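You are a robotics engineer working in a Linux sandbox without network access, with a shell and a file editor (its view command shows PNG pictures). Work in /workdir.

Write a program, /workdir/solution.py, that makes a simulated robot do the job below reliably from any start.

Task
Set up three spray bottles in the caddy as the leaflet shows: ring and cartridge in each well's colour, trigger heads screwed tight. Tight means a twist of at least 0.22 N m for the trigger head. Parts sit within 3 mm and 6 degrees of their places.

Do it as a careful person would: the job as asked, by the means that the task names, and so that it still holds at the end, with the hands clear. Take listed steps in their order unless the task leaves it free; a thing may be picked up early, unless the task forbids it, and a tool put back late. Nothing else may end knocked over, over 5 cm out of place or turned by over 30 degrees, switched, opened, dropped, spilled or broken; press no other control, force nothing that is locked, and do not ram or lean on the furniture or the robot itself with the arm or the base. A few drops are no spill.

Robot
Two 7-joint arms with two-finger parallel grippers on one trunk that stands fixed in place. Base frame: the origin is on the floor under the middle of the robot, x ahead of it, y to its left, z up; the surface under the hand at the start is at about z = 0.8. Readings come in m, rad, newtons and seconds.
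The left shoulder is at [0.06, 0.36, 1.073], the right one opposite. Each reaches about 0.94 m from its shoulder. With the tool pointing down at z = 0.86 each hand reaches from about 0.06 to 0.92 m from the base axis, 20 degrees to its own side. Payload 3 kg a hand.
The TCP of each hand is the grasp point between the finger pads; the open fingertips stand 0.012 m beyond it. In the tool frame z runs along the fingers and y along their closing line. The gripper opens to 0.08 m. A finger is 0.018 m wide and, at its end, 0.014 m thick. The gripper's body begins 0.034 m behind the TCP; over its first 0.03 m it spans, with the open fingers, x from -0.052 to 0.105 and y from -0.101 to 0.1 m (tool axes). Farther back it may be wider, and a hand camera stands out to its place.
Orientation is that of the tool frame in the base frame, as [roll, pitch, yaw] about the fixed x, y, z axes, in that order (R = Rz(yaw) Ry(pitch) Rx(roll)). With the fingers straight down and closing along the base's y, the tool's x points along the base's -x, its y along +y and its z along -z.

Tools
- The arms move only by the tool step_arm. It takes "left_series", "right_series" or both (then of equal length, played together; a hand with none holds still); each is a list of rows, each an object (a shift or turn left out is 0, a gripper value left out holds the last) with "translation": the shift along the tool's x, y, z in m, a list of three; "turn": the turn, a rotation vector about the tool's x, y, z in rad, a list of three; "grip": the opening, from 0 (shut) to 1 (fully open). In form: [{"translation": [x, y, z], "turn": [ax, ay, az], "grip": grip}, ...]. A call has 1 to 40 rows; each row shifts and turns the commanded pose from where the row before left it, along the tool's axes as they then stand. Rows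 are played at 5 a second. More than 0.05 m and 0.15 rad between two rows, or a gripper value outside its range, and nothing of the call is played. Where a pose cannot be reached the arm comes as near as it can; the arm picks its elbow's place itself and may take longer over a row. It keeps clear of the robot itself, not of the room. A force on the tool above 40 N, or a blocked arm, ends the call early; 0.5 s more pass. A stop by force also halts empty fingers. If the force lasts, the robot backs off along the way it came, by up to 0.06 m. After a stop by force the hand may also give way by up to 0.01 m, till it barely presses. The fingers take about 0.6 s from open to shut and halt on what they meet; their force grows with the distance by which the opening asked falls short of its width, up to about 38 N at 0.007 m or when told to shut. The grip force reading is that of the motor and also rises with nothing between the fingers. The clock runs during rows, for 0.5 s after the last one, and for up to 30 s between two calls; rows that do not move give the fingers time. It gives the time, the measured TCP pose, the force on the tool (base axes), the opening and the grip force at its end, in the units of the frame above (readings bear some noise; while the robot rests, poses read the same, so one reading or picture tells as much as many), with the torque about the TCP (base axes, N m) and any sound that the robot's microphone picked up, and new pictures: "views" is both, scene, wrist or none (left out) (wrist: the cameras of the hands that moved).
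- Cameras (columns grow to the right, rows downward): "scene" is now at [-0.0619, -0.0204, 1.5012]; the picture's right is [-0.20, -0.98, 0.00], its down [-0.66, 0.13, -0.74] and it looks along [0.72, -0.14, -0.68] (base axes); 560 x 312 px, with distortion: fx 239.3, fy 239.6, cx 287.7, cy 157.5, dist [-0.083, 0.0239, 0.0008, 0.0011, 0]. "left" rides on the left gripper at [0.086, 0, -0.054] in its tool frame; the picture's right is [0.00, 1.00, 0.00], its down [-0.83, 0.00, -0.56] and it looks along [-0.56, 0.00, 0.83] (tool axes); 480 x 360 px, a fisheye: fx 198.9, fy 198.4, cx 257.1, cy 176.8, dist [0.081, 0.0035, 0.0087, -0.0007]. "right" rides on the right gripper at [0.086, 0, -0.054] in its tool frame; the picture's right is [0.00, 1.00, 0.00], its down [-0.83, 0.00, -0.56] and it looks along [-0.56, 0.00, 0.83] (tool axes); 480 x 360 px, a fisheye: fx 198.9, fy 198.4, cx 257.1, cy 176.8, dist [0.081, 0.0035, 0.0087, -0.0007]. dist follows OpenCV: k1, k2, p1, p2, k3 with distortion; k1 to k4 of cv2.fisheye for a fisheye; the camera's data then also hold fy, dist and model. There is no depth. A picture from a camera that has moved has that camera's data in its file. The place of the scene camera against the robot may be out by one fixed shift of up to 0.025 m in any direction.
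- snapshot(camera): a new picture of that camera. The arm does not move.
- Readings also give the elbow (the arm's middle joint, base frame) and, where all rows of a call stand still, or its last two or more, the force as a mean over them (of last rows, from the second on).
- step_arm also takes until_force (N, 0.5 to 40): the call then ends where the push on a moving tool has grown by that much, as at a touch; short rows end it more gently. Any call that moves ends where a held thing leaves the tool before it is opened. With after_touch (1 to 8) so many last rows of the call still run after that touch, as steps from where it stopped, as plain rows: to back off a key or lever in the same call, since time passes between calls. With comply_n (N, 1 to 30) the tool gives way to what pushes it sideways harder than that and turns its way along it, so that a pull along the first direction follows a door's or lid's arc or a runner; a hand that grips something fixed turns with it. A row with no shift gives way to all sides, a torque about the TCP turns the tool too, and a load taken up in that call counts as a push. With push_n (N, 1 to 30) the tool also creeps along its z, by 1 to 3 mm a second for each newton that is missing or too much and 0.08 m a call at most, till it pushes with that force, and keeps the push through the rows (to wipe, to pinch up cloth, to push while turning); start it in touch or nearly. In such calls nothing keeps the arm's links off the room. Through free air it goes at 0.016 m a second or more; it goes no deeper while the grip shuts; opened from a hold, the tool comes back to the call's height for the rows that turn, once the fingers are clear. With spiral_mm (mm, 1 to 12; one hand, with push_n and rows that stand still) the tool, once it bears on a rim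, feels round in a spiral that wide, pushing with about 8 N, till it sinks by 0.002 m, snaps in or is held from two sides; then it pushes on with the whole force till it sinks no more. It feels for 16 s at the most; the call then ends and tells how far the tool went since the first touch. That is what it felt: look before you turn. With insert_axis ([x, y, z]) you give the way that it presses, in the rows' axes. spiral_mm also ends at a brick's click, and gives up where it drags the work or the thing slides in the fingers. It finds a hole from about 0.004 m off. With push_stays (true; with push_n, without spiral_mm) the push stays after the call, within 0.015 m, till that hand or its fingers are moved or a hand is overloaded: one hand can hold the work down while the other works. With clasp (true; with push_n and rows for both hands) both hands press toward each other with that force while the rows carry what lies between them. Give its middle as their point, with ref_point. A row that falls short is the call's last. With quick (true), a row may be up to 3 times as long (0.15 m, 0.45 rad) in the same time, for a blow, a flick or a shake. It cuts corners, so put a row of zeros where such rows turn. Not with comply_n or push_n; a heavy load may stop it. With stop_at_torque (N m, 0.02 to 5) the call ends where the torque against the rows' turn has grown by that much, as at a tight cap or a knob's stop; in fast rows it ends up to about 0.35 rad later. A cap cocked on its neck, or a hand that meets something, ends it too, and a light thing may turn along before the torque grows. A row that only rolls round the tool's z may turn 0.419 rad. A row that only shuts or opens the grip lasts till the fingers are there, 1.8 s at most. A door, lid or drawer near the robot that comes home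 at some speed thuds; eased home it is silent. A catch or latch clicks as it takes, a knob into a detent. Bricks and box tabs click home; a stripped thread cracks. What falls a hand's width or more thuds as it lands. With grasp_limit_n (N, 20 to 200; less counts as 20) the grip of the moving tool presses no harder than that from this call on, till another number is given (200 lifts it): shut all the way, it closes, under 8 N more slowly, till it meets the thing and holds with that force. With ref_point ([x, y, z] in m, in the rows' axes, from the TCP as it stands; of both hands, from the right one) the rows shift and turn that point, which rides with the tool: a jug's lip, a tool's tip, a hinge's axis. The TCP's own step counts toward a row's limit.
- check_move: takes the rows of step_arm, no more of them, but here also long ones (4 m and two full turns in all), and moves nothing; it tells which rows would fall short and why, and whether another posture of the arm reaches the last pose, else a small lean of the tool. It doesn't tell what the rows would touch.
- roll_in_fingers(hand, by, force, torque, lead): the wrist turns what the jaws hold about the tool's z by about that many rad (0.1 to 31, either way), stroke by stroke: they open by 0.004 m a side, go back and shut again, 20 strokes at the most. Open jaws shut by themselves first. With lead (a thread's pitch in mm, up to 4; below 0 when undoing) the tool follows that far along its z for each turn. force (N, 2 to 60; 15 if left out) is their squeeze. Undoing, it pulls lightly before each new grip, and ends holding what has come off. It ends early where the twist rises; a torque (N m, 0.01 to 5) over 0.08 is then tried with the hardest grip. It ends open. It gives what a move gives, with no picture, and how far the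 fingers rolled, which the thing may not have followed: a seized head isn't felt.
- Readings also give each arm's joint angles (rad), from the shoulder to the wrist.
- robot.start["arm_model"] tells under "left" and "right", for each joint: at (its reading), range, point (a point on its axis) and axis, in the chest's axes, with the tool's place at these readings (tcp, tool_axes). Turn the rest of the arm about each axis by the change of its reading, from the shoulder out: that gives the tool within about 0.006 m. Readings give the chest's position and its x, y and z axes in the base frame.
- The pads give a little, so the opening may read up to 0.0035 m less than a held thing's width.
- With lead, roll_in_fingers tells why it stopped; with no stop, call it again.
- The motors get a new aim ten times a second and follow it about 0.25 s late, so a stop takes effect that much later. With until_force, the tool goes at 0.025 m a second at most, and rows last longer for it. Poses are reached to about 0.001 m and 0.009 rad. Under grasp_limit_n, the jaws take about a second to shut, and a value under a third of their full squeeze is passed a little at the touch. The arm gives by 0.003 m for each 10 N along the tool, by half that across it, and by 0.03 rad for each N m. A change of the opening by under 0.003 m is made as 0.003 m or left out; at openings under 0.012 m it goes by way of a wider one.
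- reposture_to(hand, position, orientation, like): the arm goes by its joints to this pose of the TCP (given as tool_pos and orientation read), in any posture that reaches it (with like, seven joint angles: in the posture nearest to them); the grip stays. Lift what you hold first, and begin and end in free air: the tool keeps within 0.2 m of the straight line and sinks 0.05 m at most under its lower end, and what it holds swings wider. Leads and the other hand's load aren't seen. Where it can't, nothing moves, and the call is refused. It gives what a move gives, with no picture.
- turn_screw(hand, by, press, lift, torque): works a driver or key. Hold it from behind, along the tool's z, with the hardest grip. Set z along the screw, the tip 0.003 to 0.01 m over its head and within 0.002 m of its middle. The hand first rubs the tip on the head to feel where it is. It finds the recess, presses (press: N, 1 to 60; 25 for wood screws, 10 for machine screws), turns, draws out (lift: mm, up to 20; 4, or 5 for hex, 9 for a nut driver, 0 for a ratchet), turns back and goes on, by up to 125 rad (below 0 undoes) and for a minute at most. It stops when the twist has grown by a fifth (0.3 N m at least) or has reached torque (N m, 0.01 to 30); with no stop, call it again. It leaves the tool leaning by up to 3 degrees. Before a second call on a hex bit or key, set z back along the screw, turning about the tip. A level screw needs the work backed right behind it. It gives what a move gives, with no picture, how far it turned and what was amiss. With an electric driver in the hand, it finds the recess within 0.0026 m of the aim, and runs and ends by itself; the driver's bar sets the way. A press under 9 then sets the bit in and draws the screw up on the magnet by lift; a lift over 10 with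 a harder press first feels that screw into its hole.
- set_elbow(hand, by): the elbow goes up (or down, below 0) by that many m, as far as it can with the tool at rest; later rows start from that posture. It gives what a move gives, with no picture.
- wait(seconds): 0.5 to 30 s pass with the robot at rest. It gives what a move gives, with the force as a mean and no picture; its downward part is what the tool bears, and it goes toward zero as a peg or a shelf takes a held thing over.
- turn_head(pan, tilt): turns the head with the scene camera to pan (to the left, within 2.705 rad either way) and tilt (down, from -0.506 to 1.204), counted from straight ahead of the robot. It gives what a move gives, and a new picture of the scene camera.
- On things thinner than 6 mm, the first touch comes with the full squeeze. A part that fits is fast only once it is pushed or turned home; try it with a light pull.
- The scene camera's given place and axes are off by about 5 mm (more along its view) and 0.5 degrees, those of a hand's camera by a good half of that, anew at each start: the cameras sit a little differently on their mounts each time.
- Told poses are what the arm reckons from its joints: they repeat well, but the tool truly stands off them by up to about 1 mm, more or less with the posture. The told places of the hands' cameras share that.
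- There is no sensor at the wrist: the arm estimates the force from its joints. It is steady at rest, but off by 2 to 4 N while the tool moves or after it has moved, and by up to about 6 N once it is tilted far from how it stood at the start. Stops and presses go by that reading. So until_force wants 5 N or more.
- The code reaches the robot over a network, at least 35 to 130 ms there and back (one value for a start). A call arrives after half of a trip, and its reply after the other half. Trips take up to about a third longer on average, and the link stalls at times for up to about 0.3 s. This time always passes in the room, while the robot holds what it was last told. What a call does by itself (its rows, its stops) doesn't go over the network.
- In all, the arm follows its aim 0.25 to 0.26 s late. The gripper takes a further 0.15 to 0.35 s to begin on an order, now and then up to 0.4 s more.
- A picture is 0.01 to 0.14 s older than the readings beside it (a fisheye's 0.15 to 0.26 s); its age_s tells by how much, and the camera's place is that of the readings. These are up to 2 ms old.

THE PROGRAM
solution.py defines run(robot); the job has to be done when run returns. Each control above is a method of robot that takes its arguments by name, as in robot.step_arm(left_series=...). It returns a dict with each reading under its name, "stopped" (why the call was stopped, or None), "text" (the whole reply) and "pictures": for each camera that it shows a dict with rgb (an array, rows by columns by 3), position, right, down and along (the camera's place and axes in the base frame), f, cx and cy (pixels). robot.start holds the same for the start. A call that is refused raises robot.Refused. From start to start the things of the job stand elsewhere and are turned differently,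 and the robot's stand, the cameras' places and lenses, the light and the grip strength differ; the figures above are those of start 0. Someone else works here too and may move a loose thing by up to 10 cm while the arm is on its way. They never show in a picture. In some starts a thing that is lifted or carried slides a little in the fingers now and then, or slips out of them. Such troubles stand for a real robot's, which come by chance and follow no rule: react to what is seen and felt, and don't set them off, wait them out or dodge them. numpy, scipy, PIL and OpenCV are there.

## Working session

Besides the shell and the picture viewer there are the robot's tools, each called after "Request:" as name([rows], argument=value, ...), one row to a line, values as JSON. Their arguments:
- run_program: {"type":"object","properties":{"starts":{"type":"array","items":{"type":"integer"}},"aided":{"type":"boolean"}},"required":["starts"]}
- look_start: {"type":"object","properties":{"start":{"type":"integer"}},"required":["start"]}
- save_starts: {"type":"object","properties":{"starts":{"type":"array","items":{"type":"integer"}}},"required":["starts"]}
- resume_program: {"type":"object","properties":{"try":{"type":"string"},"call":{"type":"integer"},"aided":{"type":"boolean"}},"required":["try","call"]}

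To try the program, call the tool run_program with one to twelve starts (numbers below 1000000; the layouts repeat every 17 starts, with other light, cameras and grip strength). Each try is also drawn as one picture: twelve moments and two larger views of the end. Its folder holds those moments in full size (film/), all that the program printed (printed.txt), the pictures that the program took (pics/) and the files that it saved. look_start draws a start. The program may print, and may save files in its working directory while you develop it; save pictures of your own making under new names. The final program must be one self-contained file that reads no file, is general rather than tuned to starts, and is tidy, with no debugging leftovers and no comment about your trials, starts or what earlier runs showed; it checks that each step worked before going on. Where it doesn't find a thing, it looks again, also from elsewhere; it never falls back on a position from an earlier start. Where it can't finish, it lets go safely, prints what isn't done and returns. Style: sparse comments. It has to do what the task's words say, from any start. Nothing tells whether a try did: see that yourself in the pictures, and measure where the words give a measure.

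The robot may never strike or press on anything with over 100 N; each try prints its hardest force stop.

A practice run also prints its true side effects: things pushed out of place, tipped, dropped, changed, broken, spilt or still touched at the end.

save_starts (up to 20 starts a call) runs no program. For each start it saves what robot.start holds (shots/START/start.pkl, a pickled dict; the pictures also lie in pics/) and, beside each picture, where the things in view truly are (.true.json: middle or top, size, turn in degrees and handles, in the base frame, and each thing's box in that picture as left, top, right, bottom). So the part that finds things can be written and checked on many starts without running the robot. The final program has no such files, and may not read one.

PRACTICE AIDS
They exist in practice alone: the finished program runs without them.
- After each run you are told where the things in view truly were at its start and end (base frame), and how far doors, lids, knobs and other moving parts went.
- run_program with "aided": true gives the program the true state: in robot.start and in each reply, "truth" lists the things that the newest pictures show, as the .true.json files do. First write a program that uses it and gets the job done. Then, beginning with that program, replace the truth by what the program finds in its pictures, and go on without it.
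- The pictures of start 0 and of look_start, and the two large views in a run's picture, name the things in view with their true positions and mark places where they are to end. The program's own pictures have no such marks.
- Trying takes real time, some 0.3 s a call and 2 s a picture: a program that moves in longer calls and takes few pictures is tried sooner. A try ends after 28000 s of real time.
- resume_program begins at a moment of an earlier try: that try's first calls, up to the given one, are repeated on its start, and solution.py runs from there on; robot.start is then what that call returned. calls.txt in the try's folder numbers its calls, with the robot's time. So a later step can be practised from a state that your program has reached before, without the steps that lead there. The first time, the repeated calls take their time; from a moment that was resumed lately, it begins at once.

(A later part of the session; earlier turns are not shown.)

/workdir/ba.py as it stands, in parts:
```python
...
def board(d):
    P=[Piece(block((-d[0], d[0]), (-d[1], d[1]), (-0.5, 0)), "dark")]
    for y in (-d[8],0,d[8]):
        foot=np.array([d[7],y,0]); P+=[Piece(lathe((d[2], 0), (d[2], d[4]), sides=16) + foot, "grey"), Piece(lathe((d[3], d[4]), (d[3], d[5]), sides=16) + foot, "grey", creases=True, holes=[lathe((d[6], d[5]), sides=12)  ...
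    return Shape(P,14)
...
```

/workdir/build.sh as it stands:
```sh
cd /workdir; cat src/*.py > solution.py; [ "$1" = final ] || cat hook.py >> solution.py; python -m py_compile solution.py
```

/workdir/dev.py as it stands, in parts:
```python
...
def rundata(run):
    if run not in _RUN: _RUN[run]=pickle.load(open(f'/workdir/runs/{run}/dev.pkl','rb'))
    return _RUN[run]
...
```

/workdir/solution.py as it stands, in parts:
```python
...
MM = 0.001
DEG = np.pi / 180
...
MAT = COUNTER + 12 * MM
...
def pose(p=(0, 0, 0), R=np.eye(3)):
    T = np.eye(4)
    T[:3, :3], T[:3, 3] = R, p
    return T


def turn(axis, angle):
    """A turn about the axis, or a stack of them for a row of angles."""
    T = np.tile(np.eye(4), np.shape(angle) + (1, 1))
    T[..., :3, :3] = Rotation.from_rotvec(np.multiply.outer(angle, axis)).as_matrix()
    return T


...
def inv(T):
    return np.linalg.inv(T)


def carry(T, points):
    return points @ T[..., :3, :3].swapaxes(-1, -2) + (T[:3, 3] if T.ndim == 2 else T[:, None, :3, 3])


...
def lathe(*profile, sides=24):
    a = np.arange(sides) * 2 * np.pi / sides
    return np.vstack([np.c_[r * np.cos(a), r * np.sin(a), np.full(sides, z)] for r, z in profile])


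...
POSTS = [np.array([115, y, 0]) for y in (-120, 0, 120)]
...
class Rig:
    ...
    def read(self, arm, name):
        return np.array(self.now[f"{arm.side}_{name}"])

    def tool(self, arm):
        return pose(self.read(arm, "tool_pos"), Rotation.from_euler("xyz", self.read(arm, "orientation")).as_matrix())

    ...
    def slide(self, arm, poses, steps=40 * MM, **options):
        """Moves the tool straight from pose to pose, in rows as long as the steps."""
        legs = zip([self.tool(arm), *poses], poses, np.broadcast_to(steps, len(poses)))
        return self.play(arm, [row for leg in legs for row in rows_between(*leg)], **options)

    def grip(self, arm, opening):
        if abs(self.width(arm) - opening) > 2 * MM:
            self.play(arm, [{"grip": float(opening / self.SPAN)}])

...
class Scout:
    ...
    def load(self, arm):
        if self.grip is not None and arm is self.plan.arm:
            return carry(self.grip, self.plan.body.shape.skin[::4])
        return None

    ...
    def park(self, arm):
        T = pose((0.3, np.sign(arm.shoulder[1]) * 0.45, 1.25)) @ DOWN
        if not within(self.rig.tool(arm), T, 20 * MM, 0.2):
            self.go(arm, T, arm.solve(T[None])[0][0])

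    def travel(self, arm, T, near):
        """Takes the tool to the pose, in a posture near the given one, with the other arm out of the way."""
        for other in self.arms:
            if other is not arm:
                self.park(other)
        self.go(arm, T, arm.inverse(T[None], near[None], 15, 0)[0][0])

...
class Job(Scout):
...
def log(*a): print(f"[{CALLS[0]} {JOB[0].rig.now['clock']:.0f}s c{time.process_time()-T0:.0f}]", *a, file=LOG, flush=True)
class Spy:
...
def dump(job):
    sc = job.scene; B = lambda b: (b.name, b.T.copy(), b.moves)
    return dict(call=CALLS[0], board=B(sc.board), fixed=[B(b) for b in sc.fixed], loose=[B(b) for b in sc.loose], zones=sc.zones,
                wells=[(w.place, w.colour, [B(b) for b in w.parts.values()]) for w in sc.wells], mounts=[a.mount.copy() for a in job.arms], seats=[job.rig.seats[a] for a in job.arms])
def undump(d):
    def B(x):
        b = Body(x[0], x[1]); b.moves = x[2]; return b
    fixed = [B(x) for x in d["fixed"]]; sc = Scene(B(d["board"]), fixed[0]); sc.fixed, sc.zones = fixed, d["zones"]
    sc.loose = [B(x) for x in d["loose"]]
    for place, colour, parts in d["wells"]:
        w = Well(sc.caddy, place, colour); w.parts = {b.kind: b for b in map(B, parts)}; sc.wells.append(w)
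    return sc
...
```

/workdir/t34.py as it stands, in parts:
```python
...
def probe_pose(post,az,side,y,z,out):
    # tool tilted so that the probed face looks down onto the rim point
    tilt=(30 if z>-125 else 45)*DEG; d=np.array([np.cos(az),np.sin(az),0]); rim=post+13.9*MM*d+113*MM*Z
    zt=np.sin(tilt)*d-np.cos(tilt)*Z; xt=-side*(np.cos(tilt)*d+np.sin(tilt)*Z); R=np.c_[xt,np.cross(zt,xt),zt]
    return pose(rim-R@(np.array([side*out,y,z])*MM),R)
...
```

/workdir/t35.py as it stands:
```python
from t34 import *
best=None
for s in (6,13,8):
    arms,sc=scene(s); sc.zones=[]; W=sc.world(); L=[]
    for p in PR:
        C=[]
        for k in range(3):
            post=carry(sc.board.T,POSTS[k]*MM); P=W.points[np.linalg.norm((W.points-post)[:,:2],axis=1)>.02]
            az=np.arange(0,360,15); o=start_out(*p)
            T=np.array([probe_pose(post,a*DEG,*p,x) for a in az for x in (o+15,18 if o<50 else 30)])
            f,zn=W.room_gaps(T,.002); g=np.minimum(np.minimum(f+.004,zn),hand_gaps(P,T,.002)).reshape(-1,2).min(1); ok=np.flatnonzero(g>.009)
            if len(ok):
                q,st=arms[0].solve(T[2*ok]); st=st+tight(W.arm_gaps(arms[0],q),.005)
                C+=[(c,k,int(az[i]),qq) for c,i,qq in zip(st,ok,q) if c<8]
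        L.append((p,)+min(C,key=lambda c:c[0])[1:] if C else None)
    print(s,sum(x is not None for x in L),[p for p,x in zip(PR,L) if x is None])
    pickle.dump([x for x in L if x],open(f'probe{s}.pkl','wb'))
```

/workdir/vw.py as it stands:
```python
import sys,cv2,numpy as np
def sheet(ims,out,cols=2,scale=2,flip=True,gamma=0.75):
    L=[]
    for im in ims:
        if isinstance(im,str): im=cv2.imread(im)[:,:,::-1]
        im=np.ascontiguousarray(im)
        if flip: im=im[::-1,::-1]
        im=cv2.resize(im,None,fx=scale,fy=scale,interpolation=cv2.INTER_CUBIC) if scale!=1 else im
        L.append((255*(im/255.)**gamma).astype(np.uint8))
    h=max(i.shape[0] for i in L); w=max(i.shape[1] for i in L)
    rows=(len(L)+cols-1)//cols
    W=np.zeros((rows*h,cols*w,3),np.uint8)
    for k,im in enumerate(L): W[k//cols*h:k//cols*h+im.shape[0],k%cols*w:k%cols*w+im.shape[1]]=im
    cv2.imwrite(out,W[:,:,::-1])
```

```bash
cd /workdir; export OMP_NUM_THREADS=1; sed -i 's/tilt=(30 if z>-125 else 45)\*DEG/tilt=(30 if z>-110 else 42 if z>-125 else 52)*DEG/' t34.py; sed -i 's/for s in (6,13,8)/for s in (13,)/' t35.py; python t35.py
cat > ex/e21.py <<'EOF'

def probe_pose(post,az,side,y,z,out):
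    tilt=(30 if z>-110 else 42 if z>-125 else 52)*DEG; d=np.array([np.cos(az),np.sin(az),0]); rim=post+13.9*MM*d+113*MM*Z
    zt=np.sin(tilt)*d-np.cos(tilt)*Z; xt=-side*(np.cos(tilt)*d+np.sin(tilt)*Z); R=np.c_[xt,np.cross(zt,xt),zt]
    return pose(rim-R@(np.array([side*out,y,z])*MM),R)
def start_out(side,y,z): return 95 if side==1 and y>0 and z<-105 else 56 if abs(y)<50 and z<-95 else 42
def run(robot):
    import pickle
    spy = Spy(robot); job = JOB[0] = Job(spy); rig = job.rig; arm = job.arms[0]
    ST, SH = pickle.load(open("/workdir/runs/026_start13/dev.pkl", "rb"))
    job.park(job.arms[1]); job.park(arm); rig.grip(arm, 0.02)
    sc = job.scene = undump(ST[0]); out = []
    L = sorted(pickle.load(open("/workdir/probe13.pkl", "rb")), key=lambda x: (x[0][0], x[1], x[2]))
    for n, (p, k, az, q) in enumerate(L):
        try:
            if n % 3 == 0:
                tb = [t for t in spy.snapshot(camera="scene")["truth"] if t["name"].endswith("board")]
                if tb: sc.board.T = pose(np.r_[tb[0]["centre"][:2], MAT]) @ turn(Z, (tb[0]["yaw"] + 90) * DEG)
            post = carry(sc.board.T, POSTS[k] * MM); o = start_out(*p)
            A, B, C = (probe_pose(post, az * DEG, *p, x) for x in (o + 15, o, 14))
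            job.travel(arm, A, q)
            r = rig.slide(arm, [B, C], (4 * MM, 1.2 * MM if o < 60 else 2 * MM), until_force=4.5)
            T = rig.tool(arm); rim = carry(inv(T), post + MM * lathe((13.9, 113), sides=72)) * 1000
            log(p, "stop" if r else "free", rim[np.argmin(p[0] * rim[:, 0])], rig.read(arm, "wrist_force") @ T[:3, :3], (sc.board.T[:2, 3] * 1000))
            out.append((p, bool(r), rim)); rig.slide(arm, [A])
        except Trouble: pass
    pickle.dump(out, open("probe.pkl", "wb"))
EOF
sh build.sh; cat ex/e21.py >> solution.py
```

```text
13 39 [(1, -92, -120), (1, -62, -120), (1, 62, -120), (1, 92, -120), (1, -45, -140), (1, -62, -140)]
```

Request:
run_program(starts=[13], aided=true)

```text
start 13: the program ran to its end; ended at 359 s after 173 calls; force stops 0; side effects: none; picture: runs/028_start13/film.png
truly, at the start (base frame, m): square bottle middle [0.433, 0.137, 0.87], turned 89.0 degrees; red code ring middle [0.458, -0.303, 0.818], turned 156.0 degrees; red refill cartridge middle [0.557, -0.423, 0.836], turned 120.0 degrees; square bottle middle [0.413, -0.006, 0.87], turned 23.0 degrees; blue code ring middle [0.479, -0.559, 0.818], turned 20.0 degrees; blue refill cartridge middle [0.574, -0.561, 0.836], turned -65.0 degrees; square bottle middle [0.532, 0.054, 0.87], turned -26.0 degrees; green code ring middle [0.431, -0.458, 0.818], turned -44.0 degrees; green refill cartridge middle [0.703, -0.55, 0.836], turned -7.0 degrees; trigger head middle [0.668, -0.11, 0.836], turned 140.0 degrees; trigger head middle [0.654, 0.026, 0.836], turned 51.0 degrees; trigger head middle [0.648, -0.293, 0.836], turned -175.0 degrees; bottle caddy middle [0.535, -0.18, 0.833], turned -90.0 degrees; bottle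 caddy board middle [0.57, -0.18, 0.863], turned -90.0 degrees; bottle caddy leaflet middle [0.526, 0.471, 0.933], turned -83.0 degrees
truly, at the end (base frame, m): square bottle middle [0.433, 0.137, 0.87], turned 89.0 degrees; red code ring middle [0.458, -0.303, 0.818], turned 156.0 degrees; red refill cartridge middle [0.557, -0.423, 0.836], turned 120.0 degrees; square bottle middle [0.413, -0.006, 0.87], turned 23.0 degrees; blue code ring middle [0.479, -0.559, 0.818], turned 20.0 degrees; blue refill cartridge middle [0.574, -0.561, 0.836], turned -65.0 degrees; square bottle middle [0.532, 0.054, 0.87], turned -26.0 degrees; green code ring middle [0.431, -0.458, 0.818], turned -44.0 degrees; green refill cartridge middle [0.703, -0.55, 0.836], turned -7.0 degrees; trigger head middle [0.669, -0.111, 0.836], turned 140.0 degrees; trigger head middle [0.654, 0.024, 0.836], turned 52.0 degrees; trigger head middle [0.648, -0.293, 0.836], turned 180.0 degrees; bottle caddy middle [0.535, -0.18, 0.833], turned -90.0 degrees; bottle caddy board middle [0.57, -0.18, 0.863], turned -90.0 degrees; nail brush middle [0.85, -0.39, 0.817], turned -20.0 degrees; sponge middle [0.84, -0.26, 0.816]
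truly, parts that move: kitchen cleaner trigger turns from 0 (shut) to 20 (open) degrees: -0 at the start, -0 to -0 on the way, -0 at the end
```

```bash
cd /workdir; grep -v "slide off\|stop:" runs/028_start13/log.txt | sed 's/^\[[^]]*\]//; s/  */ /g; s/, /,/g' | cut -c1-110 | sort -t, -k3,3 -s
```

```text
 (1,92,-103) free [ 13.9 91.8 -104.4] [-4.4 -1. 0.9] [ 570. -180.]
 (-1,92,-103) stop [ -14.3 91.9 -103.7] [ 1. -0.1 1.2] [ 570. -180.]
 (-1,62,-103) stop [ -17.8 63. -103.2] [-0.4 1.2 0.4] [ 570. -180.]
 (-1,-92,-103) stop [ -26.4 -92.4 -102.7] [ 2.4 0.4 -0.6] [ 570. -180.]
 (-1,36,-103) stop [ -27. 36.5 -103.6] [-1.5 0.3 -0.3] [ 570. -180.]
 (-1,-62,-103) stop [ -29.9 -61.4 -102.1] [0.6 0.6 0.7] [ 570. -180.]
 (-1,-36,-103) stop [ -32.5 -36.5 -103.7] [ 0.9 -1.2 0.2] [ 570. -180.]
 (-1,0,-103) stop [ -32.7 -0.2 -103.4] [-0.5 0.5 0.1] [ 570. -180.]
 (1,62,-103) stop [ 19. 61.9 -103.5] [-3.1 -1. 1.7] [ 570. -180.]
 (1,-62,-103) stop [ 30.5 -63.1 -102.2] [ 1.7 0.5 -0.2] [ 570. -180.]
 (1,-92,-103) stop [ 56.4 -92.3 -101.4] [ 2. -0.1 -1.6] [ 570. -180.]
 (-1,92,-120) free [ -13.4 91.6 -120.4] [-1.7 0.1 0.4] [ 570. -180.]
 (-1,-92,-120) stop [ -27.4 -92.3 -118.4] [ 2.3 0.3 -1.1] [ 570. -180.]
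 (-1,36,-120) stop [ -31.2 35.9 -120. ] [ 0.2 1.3 -0.5] [ 570. -180.]
 (-1,-62,-120) stop [ -32.9 -63. -119. ] [ 1.2 -0.3 -1.5] [ 570. -180.]
 (-1,-36,-120) stop [ -37.7 -35.7 -120.5] [-0.2 0.6 -1.2] [ 570. -180.]
 (-1,0,-120) stop [ -43.6 1.1 -119.7] [-1.2 0.1 0.7] [ 570. -180.]
 (-1,62,-120) stop [ -45.9 61.7 -119.4] [-1.3 0.3 0.7] [ 569.3 -179.6]
 (-1,80,-135) free [ -13.7 79.6 -135.6] [-1. 1.5 -1.3] [ 570. -180.]
 (-1,-80,-135) stop [ -25.5 -79.5 -135.2] [ 1.4 -1.7 -0. ] [ 570. -180.]
 (-1,36,-140) stop [ -33.2 36.5 -139.7] [-0.3 -0.2 0.9] [ 570. -180.]
 (-1,-36,-140) stop [ -37.6 -36. -139.5] [-0.9 0.9 -0.9] [ 570. -180.]
 (-1,0,-140) stop [ -44.2 -0.1 -139.3] [-0.1 0.6 -0.6] [ 570. -180.]
 (1,62,-62) stop [ 18.3 62.5 -61.8] [ 0.3 -1.3 -1.2] [ 570. -180.]
 (1,-62,-62) stop [ 18.8 -62.2 -60.3] [-0.1 -0.8 -1.1] [ 570. -180.]
 (-1,62,-62) stop [-17.6 62.4 -61.6] [-1. 0.5 1.7] [ 570. -180.]
 (-1,36,-62) stop [-18. 35.9 -61.5] [-0.9 -0.2 0.3] [ 569.3 -179.6]
 (-1,-36,-62) stop [-18.3 -36.3 -62.5] [-1.2 -0.8 -1.9] [ 570. -180.]
 (-1,-62,-62) stop [-18.4 -61.8 -61.7] [ 0. 0.3 -0.9] [ 570. -180.]
 (1,92,-85) stop [ 17.2 92. -84.9] [-1.5 -0.2 0.8] [ 570. -180.]
 (1,62,-85) stop [ 18.1 62.5 -84.6] [-2.3 -1.2 -0.2] [ 570. -180.]
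 (1,-62,-85) stop [ 24. -62.2 -85.7] [ 0.1 0.3 -0.8] [ 570. -180.]
 (1,-92,-85) stop [ 24.4 -91.6 -85. ] [-0.1 0.5 -3.4] [ 570. -180.]
 (-1,-36,-85) stop [-16.7 -37.3 -82.1] [ 6.8 4.4 -7.1] [ 570. -180.]
 (-1,92,-85) stop [-17. 91.5 -85.2] [-2.1 1.9 -2.1] [ 569.3 -179.6]
 (-1,36,-85) stop [-17.7 36.4 -84.8] [-0.6 -0.1 -0.6] [ 570. -180.]
 (-1,62,-85) stop [-17.9 62.1 -85. ] [ 0.7 -0.5 0.4] [ 570. -180.]
 (-1,-62,-85) stop [-24.9 -62.5 -85. ] [ 2. 0.3 -1.4] [ 570. -180.]
 (-1,-92,-85) stop [-30.2 -92.1 -84.7] [ 0.8 -3.9 -0.1] [ 570. -180.]
```

```bash
cd /workdir
ls runs/026_start14/film; python - <<'EOF'
from dev import *
for i,s in enumerate(rundata('026_start14')[1]):
    if s['call']>150: print(i,s['call'],s['hand'],s['tool'][:3,3].round(3),s['tool'][:3,2].round(2),s['tool'][:3,0].round(2))
import glob
F=sorted(glob.glob('runs/026_start14/film/*.png')); sheet(F[-3:],'v/a.png',cols=3,scale=1,flip=False)
EOF
for r in 7 13; do grep -B2 -A3 "swung" runs/026_start$r/log.txt | cut -c1-150 | head -14; done
```

```text
00_0s.png
01_19s.png
02_40s.png
03_53s.png
04_101s.png
05_133s.png
06_158s.png
07_191s.png
08_255s.png
09_285s.png
10_348s.png
11_408s.png
33 154 right [0.417 0.314 0.896] [ 0.44  0.05 -0.9 ] [-0.04  1.    0.03]
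34 163 right [0.458 0.365 1.034] [ 0.46  0.04 -0.89] [-0.04  1.    0.03]
35 166 right [0.458 0.365 1.034] [ 0.46  0.04 -0.89] [-0.04  1.    0.03]
36 169 right [0.458 0.365 1.034] [ 0.46  0.04 -0.89] [-0.04  1.    0.03]
[395 824s c165]   track head #68 s0.85 d[ 0.1 -0.4] 0.0 err[-0.4 -0.6  0.4] tilt 101/101 yaw -82.0
[403 841s c166]   grip #69 w2.7 s0.69  [ -6.4  -0.  -18.4] [-0.  23.4  0. ] err[ -1.   -2.4 -13.4] tilt 123/144 yaw -63.0
[403 841s c166] TROUBLE the head has swung in the fingers
[404 846s c166]   slide off [-0.5 -1.3 -4.9] [0. 0. 0.] [ 2.  -2.1  0.1]
[409 855s c172]   grip #71 w2.7 s0.66  [ 1.  -0.   4.7] [ 0.  -0.2  0. ] err[ -3.4  -4.7 -16. ] tilt 101/122 yaw -129.0
[410 855s c172]   stop: step_arm stopped in row 7 (right hand): F; the 
[237 489s c126]   track head #43 s0.66 d[ 1.4 -0.1] 0.1 err[0.5 0.6 0.1] tilt 101/101 yaw 52.0
[245 505s c127]   grip #44 w35.0 s0.78  [ -4.3   0.  -16.7] [0. 9. 0.] err[ 0.2 -0.1  4.4] tilt 110/101 yaw -19.0
[245 505s c127] TROUBLE the head has swung in the fingers
[251 519s c134]   grip #46 w35.0 s0.80  [-0.2  0.  -0.7] [0.  0.3 0. ] err[-0.2 -0.3  4.6] tilt 101/92 yaw -8.0
[252 519s c134]   stop: step_arm stopped in row 11 (right hand): F; the
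[252 524s c134]   slide off [-0.8  0.4  1.5] [ 0.   0.3 -0.1] [-1.7 -0.5  1.7]
--
[320 701s c165]   track head #56 s0.79 d[ 0.6 -0.7] 0.1 err[-0.7  0.2  0.2] tilt 101/101 yaw 140.0
[328 717s c167]   grip #57 w2.9 s0.67  [-0.4 -0.   2.3] [ 0.   8.2 -0. ] err[ 0.5 -1.3  6.5] tilt 94/96 yaw -57.0
[328 717s c167] TROUBLE the head has swung in the fingers
[334 732s c176]   grip #59 w2.9 s0.66  [-0.4 -0.   0.4] [-0.   0.3  0. ] err[ 0.9 -1.3  6.1] tilt 101/103 yaw -71.0
[335 737s c176]   enter left -1.6 w2.9 err[ 0.9 -1.3  6.1] tilt 101/103 yaw -71.0
[339 743s c176]   track head #60 s0.73 d[-1.4  0.1] 2.5 err[0.2 0.2 0. ] tilt 101/101 yaw -141.0
```

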